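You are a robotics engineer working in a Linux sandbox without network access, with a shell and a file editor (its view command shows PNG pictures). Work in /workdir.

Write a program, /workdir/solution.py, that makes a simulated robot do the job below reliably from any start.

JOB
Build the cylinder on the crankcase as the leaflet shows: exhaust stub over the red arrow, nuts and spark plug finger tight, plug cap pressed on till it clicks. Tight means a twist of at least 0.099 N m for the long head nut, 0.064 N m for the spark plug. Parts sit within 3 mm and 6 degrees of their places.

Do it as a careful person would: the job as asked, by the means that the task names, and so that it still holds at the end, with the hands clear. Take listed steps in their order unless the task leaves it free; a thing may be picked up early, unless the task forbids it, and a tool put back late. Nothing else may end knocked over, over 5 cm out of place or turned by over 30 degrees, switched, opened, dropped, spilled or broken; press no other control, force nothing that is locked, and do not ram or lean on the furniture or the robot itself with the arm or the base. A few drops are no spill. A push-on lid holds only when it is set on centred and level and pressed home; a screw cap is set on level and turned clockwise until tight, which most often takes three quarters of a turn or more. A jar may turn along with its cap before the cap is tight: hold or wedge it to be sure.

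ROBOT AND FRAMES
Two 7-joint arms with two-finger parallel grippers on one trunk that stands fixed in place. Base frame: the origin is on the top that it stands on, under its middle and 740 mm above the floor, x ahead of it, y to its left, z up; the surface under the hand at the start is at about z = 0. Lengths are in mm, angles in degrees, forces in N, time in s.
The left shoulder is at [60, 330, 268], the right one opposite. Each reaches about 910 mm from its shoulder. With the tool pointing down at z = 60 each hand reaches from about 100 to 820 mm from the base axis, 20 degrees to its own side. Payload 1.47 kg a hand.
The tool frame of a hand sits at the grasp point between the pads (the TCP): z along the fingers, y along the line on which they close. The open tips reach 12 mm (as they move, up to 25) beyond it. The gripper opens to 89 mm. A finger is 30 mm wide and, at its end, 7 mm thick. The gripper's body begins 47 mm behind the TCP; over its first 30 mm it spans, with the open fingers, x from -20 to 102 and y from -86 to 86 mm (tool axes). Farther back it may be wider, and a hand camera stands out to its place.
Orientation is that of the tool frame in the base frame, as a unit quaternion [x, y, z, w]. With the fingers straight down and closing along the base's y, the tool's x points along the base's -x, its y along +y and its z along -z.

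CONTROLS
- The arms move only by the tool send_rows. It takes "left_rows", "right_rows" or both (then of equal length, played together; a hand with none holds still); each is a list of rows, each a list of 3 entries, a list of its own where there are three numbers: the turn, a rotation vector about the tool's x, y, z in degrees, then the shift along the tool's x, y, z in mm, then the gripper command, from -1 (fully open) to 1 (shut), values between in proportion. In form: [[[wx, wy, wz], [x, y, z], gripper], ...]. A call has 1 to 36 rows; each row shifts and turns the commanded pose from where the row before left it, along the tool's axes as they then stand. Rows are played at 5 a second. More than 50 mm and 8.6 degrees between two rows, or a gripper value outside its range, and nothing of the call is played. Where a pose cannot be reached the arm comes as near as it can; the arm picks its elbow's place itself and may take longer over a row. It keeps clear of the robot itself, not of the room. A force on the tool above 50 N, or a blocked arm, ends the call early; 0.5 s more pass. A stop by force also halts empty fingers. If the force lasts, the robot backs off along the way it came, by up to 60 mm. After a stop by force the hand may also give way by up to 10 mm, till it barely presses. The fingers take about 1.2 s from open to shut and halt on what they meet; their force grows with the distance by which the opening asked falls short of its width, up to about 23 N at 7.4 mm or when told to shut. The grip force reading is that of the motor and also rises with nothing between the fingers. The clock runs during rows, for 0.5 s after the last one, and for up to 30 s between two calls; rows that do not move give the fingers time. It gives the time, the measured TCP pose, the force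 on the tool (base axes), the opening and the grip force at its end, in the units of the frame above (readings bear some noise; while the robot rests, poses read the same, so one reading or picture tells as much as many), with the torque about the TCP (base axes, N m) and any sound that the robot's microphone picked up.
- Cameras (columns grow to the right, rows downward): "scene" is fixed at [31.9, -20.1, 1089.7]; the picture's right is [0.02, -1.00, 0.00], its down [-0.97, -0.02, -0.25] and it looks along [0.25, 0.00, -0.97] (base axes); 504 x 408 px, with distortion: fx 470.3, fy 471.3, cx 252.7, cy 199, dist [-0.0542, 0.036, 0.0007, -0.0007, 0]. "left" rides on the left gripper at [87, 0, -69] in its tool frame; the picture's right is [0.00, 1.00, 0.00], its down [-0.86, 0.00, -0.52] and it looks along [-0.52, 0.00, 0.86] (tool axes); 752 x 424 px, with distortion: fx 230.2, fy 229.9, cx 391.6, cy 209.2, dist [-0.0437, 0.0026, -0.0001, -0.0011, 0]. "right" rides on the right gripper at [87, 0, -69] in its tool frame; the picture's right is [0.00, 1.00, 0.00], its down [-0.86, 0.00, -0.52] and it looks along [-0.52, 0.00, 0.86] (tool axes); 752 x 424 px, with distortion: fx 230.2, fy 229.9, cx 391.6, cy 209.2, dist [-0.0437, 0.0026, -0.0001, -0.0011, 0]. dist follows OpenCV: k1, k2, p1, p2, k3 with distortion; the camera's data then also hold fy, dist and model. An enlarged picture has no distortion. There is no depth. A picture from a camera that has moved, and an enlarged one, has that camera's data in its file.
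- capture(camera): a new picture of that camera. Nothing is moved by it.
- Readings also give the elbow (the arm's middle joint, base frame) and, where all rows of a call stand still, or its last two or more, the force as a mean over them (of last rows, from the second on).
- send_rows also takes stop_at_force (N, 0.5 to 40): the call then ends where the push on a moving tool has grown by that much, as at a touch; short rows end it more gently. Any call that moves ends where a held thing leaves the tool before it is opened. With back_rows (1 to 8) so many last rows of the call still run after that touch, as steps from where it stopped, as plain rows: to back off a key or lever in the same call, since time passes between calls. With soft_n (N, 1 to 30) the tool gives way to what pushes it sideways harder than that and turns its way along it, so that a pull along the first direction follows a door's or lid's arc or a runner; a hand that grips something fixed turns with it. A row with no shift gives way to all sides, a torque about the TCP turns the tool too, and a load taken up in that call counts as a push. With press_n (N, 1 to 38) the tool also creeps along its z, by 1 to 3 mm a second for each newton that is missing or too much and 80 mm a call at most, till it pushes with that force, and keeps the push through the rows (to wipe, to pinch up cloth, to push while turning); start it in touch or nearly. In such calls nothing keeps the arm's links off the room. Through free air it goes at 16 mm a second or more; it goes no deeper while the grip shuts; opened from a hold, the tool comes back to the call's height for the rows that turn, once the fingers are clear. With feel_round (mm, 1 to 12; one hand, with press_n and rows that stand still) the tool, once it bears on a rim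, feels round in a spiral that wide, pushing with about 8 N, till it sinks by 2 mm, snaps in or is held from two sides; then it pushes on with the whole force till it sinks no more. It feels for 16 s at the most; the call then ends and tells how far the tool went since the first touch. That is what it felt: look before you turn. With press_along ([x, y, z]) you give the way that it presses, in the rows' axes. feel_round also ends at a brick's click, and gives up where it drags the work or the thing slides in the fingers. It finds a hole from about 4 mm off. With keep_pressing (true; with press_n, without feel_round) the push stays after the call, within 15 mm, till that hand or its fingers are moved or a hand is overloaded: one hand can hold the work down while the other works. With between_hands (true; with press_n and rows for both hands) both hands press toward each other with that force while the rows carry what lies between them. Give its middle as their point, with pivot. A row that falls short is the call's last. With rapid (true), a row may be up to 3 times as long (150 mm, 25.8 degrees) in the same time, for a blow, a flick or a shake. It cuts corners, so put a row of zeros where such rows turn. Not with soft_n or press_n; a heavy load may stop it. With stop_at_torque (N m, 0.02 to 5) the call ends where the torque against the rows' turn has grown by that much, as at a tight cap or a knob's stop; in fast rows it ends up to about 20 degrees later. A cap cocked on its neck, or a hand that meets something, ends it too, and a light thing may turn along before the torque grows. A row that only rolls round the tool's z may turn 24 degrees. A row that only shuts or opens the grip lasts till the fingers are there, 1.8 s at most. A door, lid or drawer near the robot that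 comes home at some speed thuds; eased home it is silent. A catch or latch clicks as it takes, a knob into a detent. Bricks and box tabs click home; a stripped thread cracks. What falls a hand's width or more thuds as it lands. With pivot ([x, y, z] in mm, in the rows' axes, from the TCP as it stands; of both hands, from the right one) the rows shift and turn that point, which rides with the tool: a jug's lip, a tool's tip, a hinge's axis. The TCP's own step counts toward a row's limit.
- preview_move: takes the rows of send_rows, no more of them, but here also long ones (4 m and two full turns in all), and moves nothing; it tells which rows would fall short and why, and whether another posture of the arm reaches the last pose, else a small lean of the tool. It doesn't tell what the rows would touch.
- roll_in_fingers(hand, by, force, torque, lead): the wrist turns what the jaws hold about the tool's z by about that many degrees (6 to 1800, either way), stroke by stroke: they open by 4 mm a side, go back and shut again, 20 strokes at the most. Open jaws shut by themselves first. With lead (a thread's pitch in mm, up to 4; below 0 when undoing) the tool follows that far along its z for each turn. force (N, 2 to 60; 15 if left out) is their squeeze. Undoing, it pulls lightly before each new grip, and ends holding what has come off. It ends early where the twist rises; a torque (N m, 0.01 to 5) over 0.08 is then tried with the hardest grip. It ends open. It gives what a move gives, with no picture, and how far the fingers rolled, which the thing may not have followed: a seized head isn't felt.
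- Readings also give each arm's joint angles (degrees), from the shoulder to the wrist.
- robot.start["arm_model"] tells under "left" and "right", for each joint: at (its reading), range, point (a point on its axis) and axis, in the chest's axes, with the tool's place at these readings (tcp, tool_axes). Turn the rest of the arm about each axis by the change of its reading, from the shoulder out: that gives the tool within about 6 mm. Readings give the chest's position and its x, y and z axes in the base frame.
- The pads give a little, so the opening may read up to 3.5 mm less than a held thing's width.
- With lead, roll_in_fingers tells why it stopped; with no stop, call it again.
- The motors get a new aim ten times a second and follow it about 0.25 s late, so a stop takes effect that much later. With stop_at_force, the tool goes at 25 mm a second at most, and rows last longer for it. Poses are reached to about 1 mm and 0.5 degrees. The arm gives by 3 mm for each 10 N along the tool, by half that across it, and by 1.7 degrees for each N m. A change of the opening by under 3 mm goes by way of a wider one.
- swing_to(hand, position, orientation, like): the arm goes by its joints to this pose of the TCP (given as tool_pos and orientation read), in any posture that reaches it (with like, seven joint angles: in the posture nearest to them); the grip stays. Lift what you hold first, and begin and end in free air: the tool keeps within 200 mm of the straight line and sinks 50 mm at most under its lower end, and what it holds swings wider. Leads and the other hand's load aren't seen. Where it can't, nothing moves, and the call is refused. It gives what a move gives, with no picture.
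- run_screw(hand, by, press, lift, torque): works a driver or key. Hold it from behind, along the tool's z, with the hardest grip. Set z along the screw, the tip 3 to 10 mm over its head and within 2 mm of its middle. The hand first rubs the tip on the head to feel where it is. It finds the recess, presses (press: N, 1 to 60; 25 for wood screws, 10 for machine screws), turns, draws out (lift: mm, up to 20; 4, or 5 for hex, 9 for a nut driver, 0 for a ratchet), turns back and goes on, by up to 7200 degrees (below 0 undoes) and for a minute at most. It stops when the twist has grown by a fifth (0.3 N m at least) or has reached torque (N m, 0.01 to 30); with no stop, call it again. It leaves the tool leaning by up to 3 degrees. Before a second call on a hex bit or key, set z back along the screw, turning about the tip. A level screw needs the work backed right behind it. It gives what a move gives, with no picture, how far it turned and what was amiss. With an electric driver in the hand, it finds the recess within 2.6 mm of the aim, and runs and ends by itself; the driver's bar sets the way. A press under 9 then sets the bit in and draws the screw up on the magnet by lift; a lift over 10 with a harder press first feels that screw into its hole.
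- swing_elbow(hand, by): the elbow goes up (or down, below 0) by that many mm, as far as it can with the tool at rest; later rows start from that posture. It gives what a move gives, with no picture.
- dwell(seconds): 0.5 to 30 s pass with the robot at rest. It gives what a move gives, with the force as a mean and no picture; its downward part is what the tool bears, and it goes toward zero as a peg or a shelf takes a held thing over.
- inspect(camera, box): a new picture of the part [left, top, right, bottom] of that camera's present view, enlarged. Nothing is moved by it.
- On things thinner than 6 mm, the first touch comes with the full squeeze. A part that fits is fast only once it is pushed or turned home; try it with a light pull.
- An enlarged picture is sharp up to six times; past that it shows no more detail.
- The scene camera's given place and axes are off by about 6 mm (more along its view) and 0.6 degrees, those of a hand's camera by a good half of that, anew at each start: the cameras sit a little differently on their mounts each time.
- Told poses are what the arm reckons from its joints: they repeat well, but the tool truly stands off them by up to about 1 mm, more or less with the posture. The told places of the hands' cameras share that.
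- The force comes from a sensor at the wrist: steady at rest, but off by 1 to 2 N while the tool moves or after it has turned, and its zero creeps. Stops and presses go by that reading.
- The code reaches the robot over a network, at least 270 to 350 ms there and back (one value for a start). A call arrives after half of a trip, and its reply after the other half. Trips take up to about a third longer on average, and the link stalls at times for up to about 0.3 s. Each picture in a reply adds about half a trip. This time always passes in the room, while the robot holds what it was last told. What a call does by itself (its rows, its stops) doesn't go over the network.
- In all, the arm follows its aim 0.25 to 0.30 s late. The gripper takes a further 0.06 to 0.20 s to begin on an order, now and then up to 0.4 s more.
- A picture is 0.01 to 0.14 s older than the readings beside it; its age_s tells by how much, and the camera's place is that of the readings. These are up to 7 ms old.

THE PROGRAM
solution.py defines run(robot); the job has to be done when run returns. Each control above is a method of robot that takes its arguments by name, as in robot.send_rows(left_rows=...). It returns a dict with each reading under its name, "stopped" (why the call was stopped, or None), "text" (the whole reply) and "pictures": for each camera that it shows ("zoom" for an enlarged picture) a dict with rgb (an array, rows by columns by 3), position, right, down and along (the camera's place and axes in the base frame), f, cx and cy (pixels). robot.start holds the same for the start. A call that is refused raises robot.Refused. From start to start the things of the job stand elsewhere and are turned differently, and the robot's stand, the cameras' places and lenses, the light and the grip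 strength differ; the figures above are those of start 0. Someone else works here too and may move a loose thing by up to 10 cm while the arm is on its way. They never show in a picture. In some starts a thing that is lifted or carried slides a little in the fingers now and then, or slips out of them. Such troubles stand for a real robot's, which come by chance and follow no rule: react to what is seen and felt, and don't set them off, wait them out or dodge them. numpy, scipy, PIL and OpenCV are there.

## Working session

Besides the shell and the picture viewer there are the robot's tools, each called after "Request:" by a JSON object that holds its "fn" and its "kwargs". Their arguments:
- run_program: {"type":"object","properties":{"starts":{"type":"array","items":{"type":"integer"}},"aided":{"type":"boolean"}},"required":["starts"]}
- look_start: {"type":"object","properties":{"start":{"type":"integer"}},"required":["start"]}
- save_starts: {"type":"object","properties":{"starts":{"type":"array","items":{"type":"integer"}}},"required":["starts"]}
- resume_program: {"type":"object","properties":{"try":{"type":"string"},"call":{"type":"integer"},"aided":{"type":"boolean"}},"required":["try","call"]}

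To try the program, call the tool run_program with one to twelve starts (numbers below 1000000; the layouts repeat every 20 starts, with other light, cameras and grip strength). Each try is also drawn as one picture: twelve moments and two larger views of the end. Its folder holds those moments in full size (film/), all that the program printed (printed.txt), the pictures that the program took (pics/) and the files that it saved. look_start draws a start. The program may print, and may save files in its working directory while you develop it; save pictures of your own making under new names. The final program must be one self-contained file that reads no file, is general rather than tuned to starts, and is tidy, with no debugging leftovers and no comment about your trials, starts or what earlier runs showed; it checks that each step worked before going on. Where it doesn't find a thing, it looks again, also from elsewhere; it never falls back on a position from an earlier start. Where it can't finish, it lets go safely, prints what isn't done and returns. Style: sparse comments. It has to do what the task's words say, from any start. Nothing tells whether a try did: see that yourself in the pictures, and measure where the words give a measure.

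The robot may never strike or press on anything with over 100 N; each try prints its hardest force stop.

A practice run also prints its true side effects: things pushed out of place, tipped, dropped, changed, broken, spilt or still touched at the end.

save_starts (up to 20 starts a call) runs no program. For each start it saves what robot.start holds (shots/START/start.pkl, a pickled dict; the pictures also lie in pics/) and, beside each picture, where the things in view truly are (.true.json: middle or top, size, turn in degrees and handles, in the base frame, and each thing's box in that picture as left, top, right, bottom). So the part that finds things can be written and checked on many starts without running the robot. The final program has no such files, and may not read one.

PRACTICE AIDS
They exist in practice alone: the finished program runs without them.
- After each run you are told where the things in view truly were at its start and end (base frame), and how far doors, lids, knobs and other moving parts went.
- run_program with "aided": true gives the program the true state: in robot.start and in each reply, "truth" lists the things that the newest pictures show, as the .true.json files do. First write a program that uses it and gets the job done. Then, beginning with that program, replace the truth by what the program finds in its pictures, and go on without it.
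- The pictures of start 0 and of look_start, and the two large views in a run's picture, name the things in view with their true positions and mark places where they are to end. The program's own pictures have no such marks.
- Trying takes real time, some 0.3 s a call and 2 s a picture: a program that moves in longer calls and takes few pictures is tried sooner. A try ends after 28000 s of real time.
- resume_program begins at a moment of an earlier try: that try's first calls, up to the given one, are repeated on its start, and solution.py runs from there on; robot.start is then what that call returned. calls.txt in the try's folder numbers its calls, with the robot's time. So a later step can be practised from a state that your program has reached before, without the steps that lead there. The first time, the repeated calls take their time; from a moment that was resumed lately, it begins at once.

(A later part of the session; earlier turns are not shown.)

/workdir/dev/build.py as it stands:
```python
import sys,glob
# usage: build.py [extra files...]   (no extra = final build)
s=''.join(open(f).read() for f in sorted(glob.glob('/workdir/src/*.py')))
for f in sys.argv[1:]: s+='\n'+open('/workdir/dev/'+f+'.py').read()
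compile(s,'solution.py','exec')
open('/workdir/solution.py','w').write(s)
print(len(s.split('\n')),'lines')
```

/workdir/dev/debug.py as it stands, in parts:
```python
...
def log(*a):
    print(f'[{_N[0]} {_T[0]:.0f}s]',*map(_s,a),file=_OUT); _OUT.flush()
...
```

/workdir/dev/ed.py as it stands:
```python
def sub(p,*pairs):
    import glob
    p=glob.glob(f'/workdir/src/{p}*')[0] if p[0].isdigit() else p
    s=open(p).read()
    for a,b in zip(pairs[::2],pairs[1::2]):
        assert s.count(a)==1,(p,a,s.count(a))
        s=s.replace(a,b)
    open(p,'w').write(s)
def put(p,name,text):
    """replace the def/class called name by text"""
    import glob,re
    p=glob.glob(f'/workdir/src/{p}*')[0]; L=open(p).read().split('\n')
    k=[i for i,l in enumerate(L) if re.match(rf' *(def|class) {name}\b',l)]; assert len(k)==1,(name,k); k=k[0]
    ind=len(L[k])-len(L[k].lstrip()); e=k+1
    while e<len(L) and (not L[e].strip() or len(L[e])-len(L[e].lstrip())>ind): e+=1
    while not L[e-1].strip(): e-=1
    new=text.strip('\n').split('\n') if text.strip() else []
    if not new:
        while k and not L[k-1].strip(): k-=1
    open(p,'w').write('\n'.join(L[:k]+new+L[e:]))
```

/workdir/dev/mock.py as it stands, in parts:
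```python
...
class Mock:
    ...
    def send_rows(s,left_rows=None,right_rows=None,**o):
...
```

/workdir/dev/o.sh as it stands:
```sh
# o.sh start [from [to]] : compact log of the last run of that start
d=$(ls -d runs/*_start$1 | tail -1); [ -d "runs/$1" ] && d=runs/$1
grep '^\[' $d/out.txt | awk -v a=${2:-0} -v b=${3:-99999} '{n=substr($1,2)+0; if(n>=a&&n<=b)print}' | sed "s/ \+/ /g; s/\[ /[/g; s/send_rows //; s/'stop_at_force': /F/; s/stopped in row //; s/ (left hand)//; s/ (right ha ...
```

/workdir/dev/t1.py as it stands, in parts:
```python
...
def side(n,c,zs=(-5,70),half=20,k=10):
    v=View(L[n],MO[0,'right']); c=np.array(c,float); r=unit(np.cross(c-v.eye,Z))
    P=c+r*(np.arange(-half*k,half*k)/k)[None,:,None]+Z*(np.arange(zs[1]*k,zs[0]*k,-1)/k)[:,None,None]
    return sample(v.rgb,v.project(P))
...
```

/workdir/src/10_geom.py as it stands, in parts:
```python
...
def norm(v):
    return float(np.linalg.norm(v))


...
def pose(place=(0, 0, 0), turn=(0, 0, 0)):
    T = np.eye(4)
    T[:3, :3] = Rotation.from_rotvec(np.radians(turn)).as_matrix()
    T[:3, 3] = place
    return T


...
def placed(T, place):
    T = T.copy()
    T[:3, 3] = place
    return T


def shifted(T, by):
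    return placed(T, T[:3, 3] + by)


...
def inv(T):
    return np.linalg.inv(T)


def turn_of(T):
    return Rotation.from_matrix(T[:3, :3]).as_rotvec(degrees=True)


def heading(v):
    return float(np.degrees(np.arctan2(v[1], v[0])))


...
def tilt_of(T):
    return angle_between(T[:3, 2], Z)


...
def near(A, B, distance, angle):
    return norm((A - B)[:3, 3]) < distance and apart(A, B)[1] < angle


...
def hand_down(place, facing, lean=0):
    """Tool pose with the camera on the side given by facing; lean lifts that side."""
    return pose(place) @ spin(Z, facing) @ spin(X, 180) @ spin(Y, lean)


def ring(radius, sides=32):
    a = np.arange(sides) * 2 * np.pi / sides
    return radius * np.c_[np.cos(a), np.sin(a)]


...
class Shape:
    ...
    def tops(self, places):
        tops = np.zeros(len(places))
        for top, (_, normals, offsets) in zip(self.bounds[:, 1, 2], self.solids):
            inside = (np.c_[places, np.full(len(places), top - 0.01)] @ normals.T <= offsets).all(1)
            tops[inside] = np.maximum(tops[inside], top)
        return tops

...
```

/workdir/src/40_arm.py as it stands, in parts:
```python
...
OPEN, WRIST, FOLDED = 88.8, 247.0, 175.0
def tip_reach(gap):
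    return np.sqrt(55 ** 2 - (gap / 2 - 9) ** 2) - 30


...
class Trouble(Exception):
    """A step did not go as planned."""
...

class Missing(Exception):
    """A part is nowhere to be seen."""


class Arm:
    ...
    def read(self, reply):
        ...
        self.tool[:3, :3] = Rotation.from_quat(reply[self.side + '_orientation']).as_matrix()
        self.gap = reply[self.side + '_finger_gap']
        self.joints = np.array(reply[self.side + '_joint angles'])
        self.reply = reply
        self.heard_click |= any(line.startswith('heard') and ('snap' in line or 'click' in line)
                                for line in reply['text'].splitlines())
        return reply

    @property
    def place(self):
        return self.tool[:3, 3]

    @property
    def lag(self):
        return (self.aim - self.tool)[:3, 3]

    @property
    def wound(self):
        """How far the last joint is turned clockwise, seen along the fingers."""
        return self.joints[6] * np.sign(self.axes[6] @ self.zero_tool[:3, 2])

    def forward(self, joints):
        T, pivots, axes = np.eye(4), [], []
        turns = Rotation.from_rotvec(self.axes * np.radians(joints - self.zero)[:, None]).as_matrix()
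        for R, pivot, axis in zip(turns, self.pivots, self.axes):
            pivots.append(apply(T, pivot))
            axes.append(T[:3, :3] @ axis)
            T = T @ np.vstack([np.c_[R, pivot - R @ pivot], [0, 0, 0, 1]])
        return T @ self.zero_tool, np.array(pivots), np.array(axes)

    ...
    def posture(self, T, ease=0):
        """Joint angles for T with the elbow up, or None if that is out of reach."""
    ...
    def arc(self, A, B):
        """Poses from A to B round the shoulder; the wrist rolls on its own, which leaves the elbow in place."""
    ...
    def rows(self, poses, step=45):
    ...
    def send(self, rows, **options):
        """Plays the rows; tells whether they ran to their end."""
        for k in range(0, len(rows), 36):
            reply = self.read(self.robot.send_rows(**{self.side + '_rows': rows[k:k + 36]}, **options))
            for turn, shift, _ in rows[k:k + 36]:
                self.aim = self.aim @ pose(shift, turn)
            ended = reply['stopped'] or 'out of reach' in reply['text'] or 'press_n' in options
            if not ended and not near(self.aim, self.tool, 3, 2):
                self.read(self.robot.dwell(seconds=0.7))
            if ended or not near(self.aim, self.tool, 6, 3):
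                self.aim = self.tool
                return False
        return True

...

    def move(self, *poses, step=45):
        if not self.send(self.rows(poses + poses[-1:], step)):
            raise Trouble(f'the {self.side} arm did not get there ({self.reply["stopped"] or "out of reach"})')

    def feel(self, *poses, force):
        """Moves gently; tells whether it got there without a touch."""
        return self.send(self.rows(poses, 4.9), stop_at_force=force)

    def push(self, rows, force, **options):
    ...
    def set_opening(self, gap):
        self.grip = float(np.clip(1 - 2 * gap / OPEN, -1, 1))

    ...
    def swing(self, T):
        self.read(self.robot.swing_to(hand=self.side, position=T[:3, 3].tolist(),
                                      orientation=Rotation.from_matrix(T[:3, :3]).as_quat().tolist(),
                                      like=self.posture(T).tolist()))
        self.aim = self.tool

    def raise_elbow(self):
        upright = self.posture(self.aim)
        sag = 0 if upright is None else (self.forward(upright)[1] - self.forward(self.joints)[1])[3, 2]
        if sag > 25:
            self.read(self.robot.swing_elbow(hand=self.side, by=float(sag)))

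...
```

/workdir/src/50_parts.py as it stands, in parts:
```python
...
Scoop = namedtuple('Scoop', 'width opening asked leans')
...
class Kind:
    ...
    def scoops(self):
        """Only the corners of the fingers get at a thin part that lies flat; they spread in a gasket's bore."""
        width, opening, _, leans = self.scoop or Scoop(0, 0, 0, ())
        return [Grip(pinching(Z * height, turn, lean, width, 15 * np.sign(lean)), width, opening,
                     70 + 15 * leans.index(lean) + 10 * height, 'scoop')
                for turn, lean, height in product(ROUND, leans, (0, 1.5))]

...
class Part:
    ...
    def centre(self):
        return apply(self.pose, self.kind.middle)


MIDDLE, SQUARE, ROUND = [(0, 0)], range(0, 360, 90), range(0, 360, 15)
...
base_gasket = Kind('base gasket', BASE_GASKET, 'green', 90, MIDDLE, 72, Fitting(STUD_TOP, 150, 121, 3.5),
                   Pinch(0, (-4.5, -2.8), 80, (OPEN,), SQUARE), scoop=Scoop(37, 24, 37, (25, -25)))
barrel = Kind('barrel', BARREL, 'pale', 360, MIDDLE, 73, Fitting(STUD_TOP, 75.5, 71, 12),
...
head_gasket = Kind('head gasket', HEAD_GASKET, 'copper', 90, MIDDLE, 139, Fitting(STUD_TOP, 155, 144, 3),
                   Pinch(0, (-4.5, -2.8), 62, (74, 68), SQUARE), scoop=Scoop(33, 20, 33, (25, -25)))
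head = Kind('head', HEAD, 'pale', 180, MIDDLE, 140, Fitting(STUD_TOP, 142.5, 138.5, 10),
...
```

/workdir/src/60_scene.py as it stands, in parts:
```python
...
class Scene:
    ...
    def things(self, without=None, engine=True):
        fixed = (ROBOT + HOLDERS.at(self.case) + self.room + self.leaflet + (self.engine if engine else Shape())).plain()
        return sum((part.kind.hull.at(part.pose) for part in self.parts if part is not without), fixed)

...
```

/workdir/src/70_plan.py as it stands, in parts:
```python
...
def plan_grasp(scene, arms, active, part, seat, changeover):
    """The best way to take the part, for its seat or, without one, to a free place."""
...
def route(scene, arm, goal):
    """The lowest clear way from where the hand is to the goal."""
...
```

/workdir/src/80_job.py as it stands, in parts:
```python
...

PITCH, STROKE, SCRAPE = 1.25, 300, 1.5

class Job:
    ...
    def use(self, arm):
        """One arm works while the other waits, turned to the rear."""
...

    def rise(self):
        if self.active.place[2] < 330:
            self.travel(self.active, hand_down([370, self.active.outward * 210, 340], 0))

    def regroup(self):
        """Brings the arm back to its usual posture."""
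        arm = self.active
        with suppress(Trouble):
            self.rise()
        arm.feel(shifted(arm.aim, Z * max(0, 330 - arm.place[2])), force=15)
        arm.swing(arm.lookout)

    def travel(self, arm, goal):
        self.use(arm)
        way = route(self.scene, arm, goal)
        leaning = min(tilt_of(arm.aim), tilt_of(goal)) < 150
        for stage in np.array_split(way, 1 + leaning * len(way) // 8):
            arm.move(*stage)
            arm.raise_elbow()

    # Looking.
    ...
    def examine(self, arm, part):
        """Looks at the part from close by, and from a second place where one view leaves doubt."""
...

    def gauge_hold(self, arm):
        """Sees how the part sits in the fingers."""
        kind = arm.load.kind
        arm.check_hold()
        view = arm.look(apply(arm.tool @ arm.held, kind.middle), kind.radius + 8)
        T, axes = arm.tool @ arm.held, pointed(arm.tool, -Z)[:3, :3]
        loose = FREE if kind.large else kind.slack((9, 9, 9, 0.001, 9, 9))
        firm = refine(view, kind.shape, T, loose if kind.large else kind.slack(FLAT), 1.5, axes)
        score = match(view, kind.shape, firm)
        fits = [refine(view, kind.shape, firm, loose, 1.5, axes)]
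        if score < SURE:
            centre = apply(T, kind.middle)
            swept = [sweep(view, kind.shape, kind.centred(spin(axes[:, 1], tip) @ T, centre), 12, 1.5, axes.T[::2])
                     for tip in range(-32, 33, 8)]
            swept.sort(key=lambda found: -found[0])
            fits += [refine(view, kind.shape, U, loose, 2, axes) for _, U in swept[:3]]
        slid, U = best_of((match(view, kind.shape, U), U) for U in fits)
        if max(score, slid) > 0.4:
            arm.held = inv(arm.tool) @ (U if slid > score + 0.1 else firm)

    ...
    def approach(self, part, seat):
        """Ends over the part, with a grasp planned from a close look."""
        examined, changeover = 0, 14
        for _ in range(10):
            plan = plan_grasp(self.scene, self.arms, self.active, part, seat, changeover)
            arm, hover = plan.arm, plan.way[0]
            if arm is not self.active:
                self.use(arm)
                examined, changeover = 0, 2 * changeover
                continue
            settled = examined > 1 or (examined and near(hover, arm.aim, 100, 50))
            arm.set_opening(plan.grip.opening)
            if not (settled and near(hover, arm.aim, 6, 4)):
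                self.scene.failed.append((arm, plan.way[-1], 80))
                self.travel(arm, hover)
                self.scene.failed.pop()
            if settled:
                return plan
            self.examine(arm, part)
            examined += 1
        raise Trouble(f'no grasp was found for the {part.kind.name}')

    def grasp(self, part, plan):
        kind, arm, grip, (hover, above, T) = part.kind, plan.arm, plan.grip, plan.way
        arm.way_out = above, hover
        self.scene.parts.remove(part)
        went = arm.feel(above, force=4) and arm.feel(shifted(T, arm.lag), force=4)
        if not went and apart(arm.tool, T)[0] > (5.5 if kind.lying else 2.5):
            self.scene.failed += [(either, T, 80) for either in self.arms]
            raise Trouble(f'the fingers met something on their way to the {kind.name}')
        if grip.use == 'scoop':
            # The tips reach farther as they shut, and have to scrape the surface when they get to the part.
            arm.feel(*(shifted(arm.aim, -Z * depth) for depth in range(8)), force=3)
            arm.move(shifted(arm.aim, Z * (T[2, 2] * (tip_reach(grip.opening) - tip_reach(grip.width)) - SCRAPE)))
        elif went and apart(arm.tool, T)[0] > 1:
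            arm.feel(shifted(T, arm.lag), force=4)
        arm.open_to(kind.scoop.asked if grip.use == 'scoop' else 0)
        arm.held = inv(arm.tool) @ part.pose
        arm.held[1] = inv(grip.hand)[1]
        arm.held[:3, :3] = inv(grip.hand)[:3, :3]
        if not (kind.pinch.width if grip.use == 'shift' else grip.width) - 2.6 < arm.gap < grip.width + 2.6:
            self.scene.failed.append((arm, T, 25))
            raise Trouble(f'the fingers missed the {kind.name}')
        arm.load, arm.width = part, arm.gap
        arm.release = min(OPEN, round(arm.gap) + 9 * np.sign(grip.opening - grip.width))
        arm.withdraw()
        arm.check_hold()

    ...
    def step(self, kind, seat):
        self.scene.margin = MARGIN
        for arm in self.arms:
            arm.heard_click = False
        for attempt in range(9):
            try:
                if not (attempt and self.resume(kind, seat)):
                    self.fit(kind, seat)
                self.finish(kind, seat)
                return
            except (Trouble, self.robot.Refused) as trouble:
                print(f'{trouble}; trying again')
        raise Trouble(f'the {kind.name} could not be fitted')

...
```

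```bash
cd /workdir && cat > dev/e10.py <<'E'
def _run(robot):
    job=Job(robot); left,right=job.arms
    right.swing(right.beside); right.swing(right.behind); arm=left
    for trial in range(4):
        if trial==2:
            left.swing(left.beside); left.swing(left.behind); arm=right; arm.swing(arm.beside)
        if trial%2: arm.swing(arm.beside)
        arm.swing(arm.lookout); A=arm.lookout@inv(arm.aim)
        log('swung',(arm.tool-arm.lookout)[:3,3],turn_of(arm.tool@inv(arm.lookout))*10)
        for k,(x,y,z,f) in enumerate(((390,210,400,0),(250,-280,330,-70),(390,210,400,0),(420,450,260,20),(250,-280,330,-70),(250,-280,330,-70),(390,210,400,0))):
            if k==5: arm.read(robot.swing_elbow(hand=arm.side,by=30.))
            T=hand_down([x,arm.outward*y,z],arm.outward*f); rows=arm.rows(arm.arc(arm.aim,T)+[T,T,T])
            arm.read(robot.send_rows(**{arm.side+'_rows':rows}))
            for w,d,_ in rows: arm.aim=arm.aim@pose(d,w)
            log('  measured-hyp',(arm.tool-arm.aim)[:3,3],turn_of(arm.tool@inv(arm.aim))*10,'asked-hyp',(arm.tool-A@arm.aim)[:3,3],turn_of(arm.tool@inv(A@arm.aim))*10)
E
python3 dev/build.py debug e10
```

```text
1949 lines
```

Request:
{"fn": "run_program", "kwargs": {"starts": [201,202], "aided": true}}

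```text
start 201: the program ran to its end; ended at 154 s after 43 calls; force stops 0; side effects: none; picture: runs/026_start201/film.png
truly, at the start (base frame, mm): green base gasket middle [283.0, 245.0, 18.0], turned -90.0 degrees; black cylinder barrel middle [441.0, 55.0, 43.0], turned 90.0 degrees; copper head gasket middle [410.0, 245.0, 18.0], turned -90.0 degrees; cylinder head middle [201.0, 124.0, 21.0], turned 117.0 degrees; hollow dowel middle [261.0, -423.0, 17.0], turned -162.0 degrees; hollow dowel middle [346.0, -235.0, 17.0], turned -34.0 degrees; head washer middle [260.0, -190.0, 18.0], turned -90.0 degrees; head washer middle [260.0, -245.0, 18.0], turned -90.0 degrees; head washer middle [260.0, -300.0, 18.0], turned -90.0 degrees; head washer middle [260.0, -355.0, 18.0], turned -90.0 degrees; long head nut middle [290.0, -255.0, 20.0], turned 167.0 degrees; long head nut middle [437.0, -243.0, 20.0], turned 123.0 degrees; long head nut middle [302.0, -165.0, 20.0], turned -81.0 degrees; long head nut middle [222.0, -204.0, 20.0], turned 113.0 degrees; spark plug middle [501.0, -301.0, 32.0], turned 160.0 degrees; red plug cap middle [453.0, -131.0, 38.0], turned 7.0 degrees
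truly, at the end (base frame, mm): green base gasket middle [283.0, 245.0, 18.0], turned -90.0 degrees; black cylinder barrel middle [441.0, 55.0, 43.0], turned 90.0 degrees; copper head gasket middle [410.0, 245.0, 18.0], turned -90.0 degrees; cylinder head middle [201.0, 124.0, 21.0], turned 117.0 degrees; hollow dowel middle [261.0, -423.0, 17.0], turned -162.0 degrees; hollow dowel middle [346.0, -235.0, 17.0], turned -34.0 degrees; head washer middle [260.0, -190.0, 18.0], turned -90.0 degrees; head washer middle [260.0, -245.0, 18.0], turned -90.0 degrees; head washer middle [260.0, -300.0, 18.0], turned -90.0 degrees; head washer middle [260.0, -355.0, 18.0], turned -90.0 degrees; long head nut middle [290.0, -255.0, 20.0], turned 167.0 degrees; long head nut middle [437.0, -243.0, 20.0], turned 123.0 degrees; long head nut middle [302.0, -165.0, 20.0], turned -81.0 degrees; long head nut middle [222.0, -204.0, 20.0], turned 113.0 degrees; spark plug middle [501.0, -301.0, 32.0], turned 160.0 degrees; red plug cap middle [453.0, -131.0, 38.0], turned 7.0 degrees

start 202: the program ran to its end; ended at 154 s after 43 calls; force stops 0; side effects: none; picture: runs/026_start202/film.png
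truly, at the start (base frame, mm): green base gasket middle [283.0, 295.0, 18.0], turned -90.0 degrees; black cylinder barrel middle [409.0, 160.0, 43.0], turned -90.0 degrees; copper head gasket middle [410.0, 295.0, 18.0], turned -90.0 degrees; cylinder head middle [237.0, 174.0, 22.0], turned 131.0 degrees; hollow dowel middle [224.0, -338.0, 17.0], turned -136.0 degrees; hollow dowel middle [273.0, -103.0, 17.0], turned -151.0 degrees; head washer middle [260.0, -140.0, 18.0], turned -90.0 degrees; head washer middle [260.0, -195.0, 18.0], turned -90.0 degrees; head washer middle [260.0, -250.0, 18.0], turned -90.0 degrees; head washer middle [260.0, -305.0, 18.0], turned -90.0 degrees; long head nut middle [356.0, -187.0, 20.0], turned 125.0 degrees; long head nut middle [473.0, -233.0, 20.0], turned 65.0 degrees; long head nut middle [177.0, -336.0, 10.0], turned 8.0 degrees; long head nut middle [163.0, -154.0, 10.0], turned -73.0 degrees; spark plug middle [413.0, -88.0, 42.0], turned 57.0 degrees; red plug cap middle [241.0, -382.0, 38.0], turned -178.0 degrees
truly, at the end (base frame, mm): green base gasket middle [283.0, 295.0, 18.0], turned -90.0 degrees; black cylinder barrel middle [409.0, 160.0, 43.0], turned -90.0 degrees; copper head gasket middle [410.0, 295.0, 18.0], turned -90.0 degrees; cylinder head middle [237.0, 174.0, 22.0], turned 131.0 degrees; hollow dowel middle [224.0, -338.0, 17.0], turned -136.0 degrees; hollow dowel middle [273.0, -103.0, 17.0], turned -151.0 degrees; head washer middle [260.0, -140.0, 18.0], turned -90.0 degrees; head washer middle [260.0, -195.0, 18.0], turned -90.0 degrees; head washer middle [260.0, -250.0, 18.0], turned -90.0 degrees; head washer middle [260.0, -305.0, 18.0], turned -90.0 degrees; long head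 nut middle [356.0, -187.0, 20.0], turned 125.0 degrees; long head nut middle [473.0, -233.0, 20.0], turned 65.0 degrees; long head nut middle [177.0, -336.0, 10.0], turned 8.0 degrees; long head nut middle [163.0, -154.0, 10.0], turned -73.0 degrees; spark plug middle [413.0, -88.0, 42.0], turned 57.0 degrees; red plug cap middle [241.0, -382.0, 38.0], turned -178.0 degrees
```

```bash
cd /workdir && W=150 sh dev/o.sh 201 | grep -v elbow; W=150 sh dev/o.sh 202 | grep -v elbow | head -17
```

```text
[3 12s] swung [0.1 0.1 0.4] [0. -1.1 3.4]
[4 14s] measured-hyp [-0.3 -0.4 0. ] [-0. -1.1 -3.4] asked-hyp [-0.2 -0.3 0.4] [-0. -2.3 -0. ]
[5 19s] measured-hyp [-3.5 1.2 -0.3] [-0.3 1.6 -4.6] asked-hyp [-0.3 0.4 -0.2] [-0.3 0.5 -1.2]
[6 24s] measured-hyp [-0.4 -0.1 -0.2] [-1.1 3.4 -6.9] asked-hyp [-0.3 -0. 0.2] [-1.1 2.3 -3.4]
[7 27s] measured-hyp [0.8 -0.3 -0.6] [0.7 2.5 -6.6] asked-hyp [-0.3 -0. -0.1] [0.7 1.3 -3.2]
[8 34s] measured-hyp [-3.6 0.6 -0.2] [-0.6 3.2 -3.7] asked-hyp [-0.4 -0.2 -0.1] [-0.6 2. -0.2]
[10 37s] measured-hyp [-3.5 0.6 -0.2] [-0.6 3.2 -3.7] asked-hyp [-0.3 -0.1 -0.1] [-0.6 2. -0.3]
[11 42s] measured-hyp [-0.5 -0.1 -0.4] [-1.1 -0. -4.6] asked-hyp [-0.4 -0. -0. ] [-1.2 -1.1 -1.1]
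[13 47s] swung [0.2 -0.5 -0.4] [1.1 2.3 -0. ]
[14 49s] measured-hyp [-0.4 0.9 0.1] [-3.4 -3.4 -0. ] asked-hyp [-0.2 0.4 -0.3] [-2.3 -1.1 -0. ]
[15 54s] measured-hyp [0. 0.4 0.6] [-2.9 -2.2 -0.5] asked-hyp [-0.1 0. -0.2] [-1.8 0.1 -0.5]
[16 59s] measured-hyp [-0.9 0.7 0.6] [0. -3.4 -0. ] asked-hyp [-0.7 0.2 0.2] [1.1 -1.1 0. ]
[17 62s] measured-hyp [0.3 0.4 0.2] [-2.3 -0.4 0.4] asked-hyp [-0.1 0.2 0.2] [-1.1 1.9 0.4]
[18 69s] measured-hyp [-0.7 0.6 -0. ] [-0.4 -2.5 -0.5] asked-hyp [-0.8 0.2 -0.8] [0.8 -0.2 -0.5]
[20 72s] measured-hyp [-0.7 0.6 -0.1] [-0.4 -2.5 -0.5] asked-hyp [-0.8 0.2 -0.9] [0.8 -0.2 -0.5]
[21 77s] measured-hyp [-0.6 0.7 0.5] [-4.6 -3.4 1.1] asked-hyp [-0.4 0.2 0.1] [-3.4 -1.1 1.1]
[25 88s] swung [0.4 0.5 -0.5] [-1.1 1.1 1.1]
[26 90s] measured-hyp [-0.1 -0.8 0.7] [-1.1 1.1 0. ] asked-hyp [0.3 -0.3 0.2] [-2.3 2.3 1.1]
[27 95s] measured-hyp [0.8 -0.4 0.2] [-0.3 -1.6 -3.6] asked-hyp [0.1 -0.3 -1. ] [-1.4 -0.4 -2.5]
[28 100s] measured-hyp [-0.7 -0.4 0.1] [-0. -0. -2.3] asked-hyp [-0.3 0.1 -0.4] [-1.1 1.1 -1.1]
[29 103s] measured-hyp [-1.1 0.1 0.5] [-0.4 -2.3 -0.4] asked-hyp [-0.5 0.4 0.4] [-1.5 -1.1 0.8]
[30 110s] measured-hyp [-0.3 -0.6 0.6] [3.2 -0.6 0.5] asked-hyp [-1. -0.5 -0.6] [2. 0.6 1.6]
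[32 113s] measured-hyp [-0.2 -0.6 0.6] [3.2 -0.6 0.5] asked-hyp [-0.9 -0.5 -0.6] [2. 0.6 1.6]
[33 118s] measured-hyp [0. -0. 0.8] [-0. -0. -1.1] asked-hyp [0.4 0.5 0.3] [-1.1 1.1 0. ]
[35 124s] swung [0.4 0.4 -0.5] [-1.1 0. 0. ]
[36 126s] measured-hyp [-0.4 0.2 0.6] [-0. 0. 0.] asked-hyp [0. 0.6 0.1] [-1.1 0. 0. ]
[37 130s] measured-hyp [-0.3 -0.6 0.8] [0.7 -0.9 -1.1] asked-hyp [0.1 -0.3 -0.7] [-0.5 -0.9 -1.1]
[38 135s] measured-hyp [-1. -0.6 0.1] [-0. 0. 2.3] asked-hyp [-0.6 -0.2 -0.4] [-1.1 -0. 2.3]
[39 139s] measured-hyp [-0.4 -0.4 -0.5] [2.3 -0.4 -0.4] asked-hyp [-0. -0.3 -0.5] [1.1 -0.4 -0.4]
[40 145s] measured-hyp [-0.8 -0.9 0.6] [2.8 2. 0.5] asked-hyp [-0.4 -0.6 -0.9] [1.7 2. 0.5]
[42 148s] measured-hyp [-0.7 -0.9 0.6] [2.8 2. 0.5] asked-hyp [-0.3 -0.6 -0.9] [1.7 2. 0.5]
[43 153s] measured-hyp [-0.7 -0.2 0.6] [2.3 0. 2.3] asked-hyp [-0.3 0.2 0.1] [1.1 -0. 2.3]
[43 153s] end real 157
[3 12s] swung [0.1 -0.1 -0.1] [-1.1 0. 1.1]
[4 14s] measured-hyp [0.2 0.2 -0.1] [-1.1 -0. 1.1] asked-hyp [0.3 0.1 -0.2] [-2.3 -0. 2.3]
[5 19s] measured-hyp [-1.3 0.7 -1.5] [2.5 -0.4 -2.1] asked-hyp [-0.2 0.2 -0.6] [1.4 -0.4 -0.9]
[6 24s] measured-hyp [-0.6 -0.3 -0.3] [-1.1 -2.3 -3.4] asked-hyp [-0.5 -0.4 -0.4] [-2.3 -2.3 -2.3]
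[7 27s] measured-hyp [0.2 0.2 0.7] [0.9 1.3 -1.9] asked-hyp [-0.2 -0.1 0.1] [-0.2 1.3 -0.8]
[8 34s] measured-hyp [-1.9 0.6 -1.5] [3.8 1.5 -0.5] asked-hyp [-0.8 0.1 -0.6] [2.7 1.5 0.7]
[10 37s] measured-hyp [-1.7 0.7 -1.4] [3.2 0.6 1.1] asked-hyp [-0.6 0.2 -0.5] [2. 0.6 2.2]
[11 42s] measured-hyp [-0.6 -0.2 -0.3] [-0. -0. -1.2] asked-hyp [-0.5 -0.3 -0.4] [-1.1 0. -0. ]
[13 47s] swung [0.2 -0.2 -0.3] [0. -1.1 2.3]
[14 49s] measured-hyp [0.2 0.3 -0.1] [-1.1 -1.1 -3.4] asked-hyp [0.4 0.1 -0.4] [-1.2 -2.3 -1.1]
[15 54s] measured-hyp [-2.6 0.7 0.4] [1.3 1.9 -0.5] asked-hyp [-0.3 -0.1 -0.2] [1.3 0.7 1.8]
[16 59s] measured-hyp [-0.3 0.2 0.2] [-1.1 2.3 -4.6] asked-hyp [-0.1 -0. -0.1] [-1.1 1.1 -2.3]
[17 62s] measured-hyp [0.3 0.1 0.1] [3.2 1.7 -4.2] asked-hyp [-0.2 0. -0.1] [3.2 0.6 -1.9]
[18 69s] measured-hyp [-2.7 1.1 -0.5] [-0. -0. -3.] asked-hyp [-0.4 0.3 -1.1] [-0. -1.1 -0.7]
[20 72s] measured-hyp [-2.6 1.1 -0.3] [-0. -0. -3.] asked-hyp [-0.3 0.3 -0.9] [-0. -1.1 -0.7]
[21 77s] measured-hyp [-1. 0.5 0.8] [-0. 2.3 -4.6] asked-hyp [-0.8 0.3 0.5] [-0. 1.1 -2.3]
[25 89s] swung [-0.1 0.5 0.1] [-2.3 1.1 -1.1]
```

```bash
cd /workdir; cat > /tmp/e.py <<'E'
exec(open('dev/ed.py').read())
sub('40',"""            if ended or not near(self.aim, self.tool, 6, 3):""","""            if ended or not near(self.aim, self.tool, 10, 3):""",
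"""like=self.posture(T).tolist()))
        self.aim = self.tool
""","""like=self.posture(T).tolist()))
        self.aim = T if near(T, self.tool, 3, 2) else self.tool
""",
'''class Missing(Exception):''','''class OutOfReach(Trouble):
    """The arm's joints did not allow a move."""


class Missing(Exception):''')
put('40','move','''    def move(self, *poses, step=45):
        if not self.send(self.rows(poses + poses[-1:], step)):
            reason = self.reply['stopped']
            raise Trouble(f'the {self.side} arm {reason}') if reason else OutOfReach(f'the {self.side} arm fell short')
        if norm(self.lag) > 1.5:
            # Rows are steps along the tool's axes, so a small error in its turn adds up over a long way.
            self.aim = placed(self.aim, self.place)
''')
sub('50',"Scoop(37, 24, 37, (25, -25))","Scoop(80, OPEN, 74, (45, 35, -35))","Scoop(33, 20, 33, (25, -25))","Scoop(31, 20, 31, (15, 25, -15, -25))",
"product(ROUND, leans, (0, 1.5))","product(self.pinch.turns, leans, (0, 1.5))",
"; they spread in a gasket's bore","")
put('80','rise','''    def rise(self):
        arm = self.active
        if arm.place[2] < 330 and not arm.twisted:
            with suppress(OutOfReach):
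                self.follow(arm, hand_down([370, arm.outward * 210, 340], 0))
        if arm.place[2] < 330:
            arm.send(arm.rows([placed(arm.aim, [*arm.place[:2], 340])], 30))
''')
put('80','regroup','''    def regroup(self):
        """Brings the arm back to its usual posture."""
        self.rise()
        self.active.swing(self.active.lookout)

    def follow(self, arm, goal):
        way = route(self.scene, arm, goal)
        leaning = min(tilt_of(arm.aim), tilt_of(goal)) < 158
        for stage in np.array_split(way, 1 + leaning * len(way) // 8):
            arm.move(*stage)
            arm.raise_elbow()
''')
put('80','travel','''    def travel(self, arm, goal):
        self.use(arm)
        if not arm.twisted or near(arm.aim, goal, 150, 360):
            with suppress(OutOfReach):
                return self.follow(arm, goal)
        self.regroup()
        return self.follow(arm, goal)
''')
sub('40','''    def forward(self''','''    @property
    def twisted(self):
        return abs(self.joints[2]) > 90

    def forward(self''')
sub('80',"SCRAPE = 1.25, 300, 1.5","SCRAPE = 1.25, 300, 1.8",
"""            arm.move(shifted(arm.aim, Z * (T[2, 2] * (tip_reach(grip.opening) - tip_reach(grip.width)) - SCRAPE)))
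""","""            growth = -T[2, 2] * (tip_reach(grip.width) - tip_reach(grip.opening))
            arm.send(arm.rows(2 * [shifted(arm.aim, Z * (growth - SCRAPE))]))
""","for attempt in range(9):","for attempt in range(12):",
"""            plan = plan_grasp(self.scene, self.arms, self.active, part, seat, changeover)
""","""            try:
                plan = plan_grasp(self.scene, self.arms, self.active, part, seat, changeover)
            except HemmedIn:
                if examined or seat is None:
                    raise
                self.look_over(part)
                examined = 1
                continue
""",
'''    def gauge_hold(self''','''    def look_over(self, part):
        """Examines the part from above, each time from another side."""
        place = np.r_[part.centre[:2].clip([280, -420], [520, 420]), 0]
        place[2] = self.scene.things().tops(place[:2] + ring(60)).max() + 130
        arm = self.active if self.active.outward * place[1] > -200 else self.arms[place[1] < 0]
        self.use(arm)
        arm.set_opening(OPEN)
        self.travel(arm, hand_down(place, heading(place - arm.shoulder) + 70 * (part.tries % 3 - 1)))
        self.examine(arm, part)

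    def gauge_hold(self''')
E
python3 /tmp/e.py; grep -n "def tops" -A8 src/10_geom.py; sed -n 14,100p src/10_geom.py
```

```text
189:    def tops(self, places):
190-        tops = np.zeros(len(places))
191-        for top, (_, normals, offsets) in zip(self.bounds[:, 1, 2], self.solids):
192-            inside = (np.c_[places, np.full(len(places), top - 0.01)] @ normals.T <= offsets).all(1)
193-            tops[inside] = np.maximum(tops[inside], top)
194-        return tops
195-
196-    def outline(self, eye, step):
197-        """Points and tangents of the edges that show from eye."""


# Geometry. A pose is a 4 x 4 matrix; lengths are in mm, angles in degrees.

def unit(v):
    v = np.asarray(v, float)
    return v / np.maximum(np.linalg.norm(v, axis=-1, keepdims=True), 1e-9)


def norm(v):
    return float(np.linalg.norm(v))


def wrap(angle, period=360):
    return (angle + period / 2) % period - period / 2


def ramp(value, none, full):
    return np.clip((value - none) / (full - none), 0, 1)


def best_of(found):
    return max(found, key=lambda pair: pair[0])


def pose(place=(0, 0, 0), turn=(0, 0, 0)):
    T = np.eye(4)
    T[:3, :3] = Rotation.from_rotvec(np.radians(turn)).as_matrix()
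    T[:3, 3] = place
    return T


def spin(axis, angle):
    return pose(turn=axis * angle)


def placed(T, place):
    T = T.copy()
    T[:3, 3] = place
    return T


def shifted(T, by):
    return placed(T, T[:3, 3] + by)


def apply(T, points):
    return np.asarray(points, float) @ T[:3, :3].T + T[:3, 3]


def inv(T):
    return np.linalg.inv(T)


def turn_of(T):
    return Rotation.from_matrix(T[:3, :3]).as_rotvec(degrees=True)


def heading(v):
    return float(np.degrees(np.arctan2(v[1], v[0])))


def angle_between(a, b):
    return float(np.degrees(np.arccos(np.clip(unit(a) @ unit(b), -1, 1))))


def tilt_of(T):
    return angle_between(T[:3, 2], Z)


def pointed(T, axis=Z):
    """T, turned the shortest way until its z lies along the axis."""
    return placed(spin(unit(np.cross(T[:3, 2], axis)), angle_between(T[:3, 2], axis)) @ T, T[:3, 3])


def apart(A, B):
    return norm((A - B)[:3, 3]), norm(turn_of(inv(A) @ B))


def near(A, B, distance, angle):
    return norm((A - B)[:3, 3]) < distance and apart(A, B)[1] < angle


def between(A, B, share):
    return placed(A @ pose(turn=turn_of(inv(A) @ B) * share), A[:3, 3] + (B - A)[:3, 3] * share)
```

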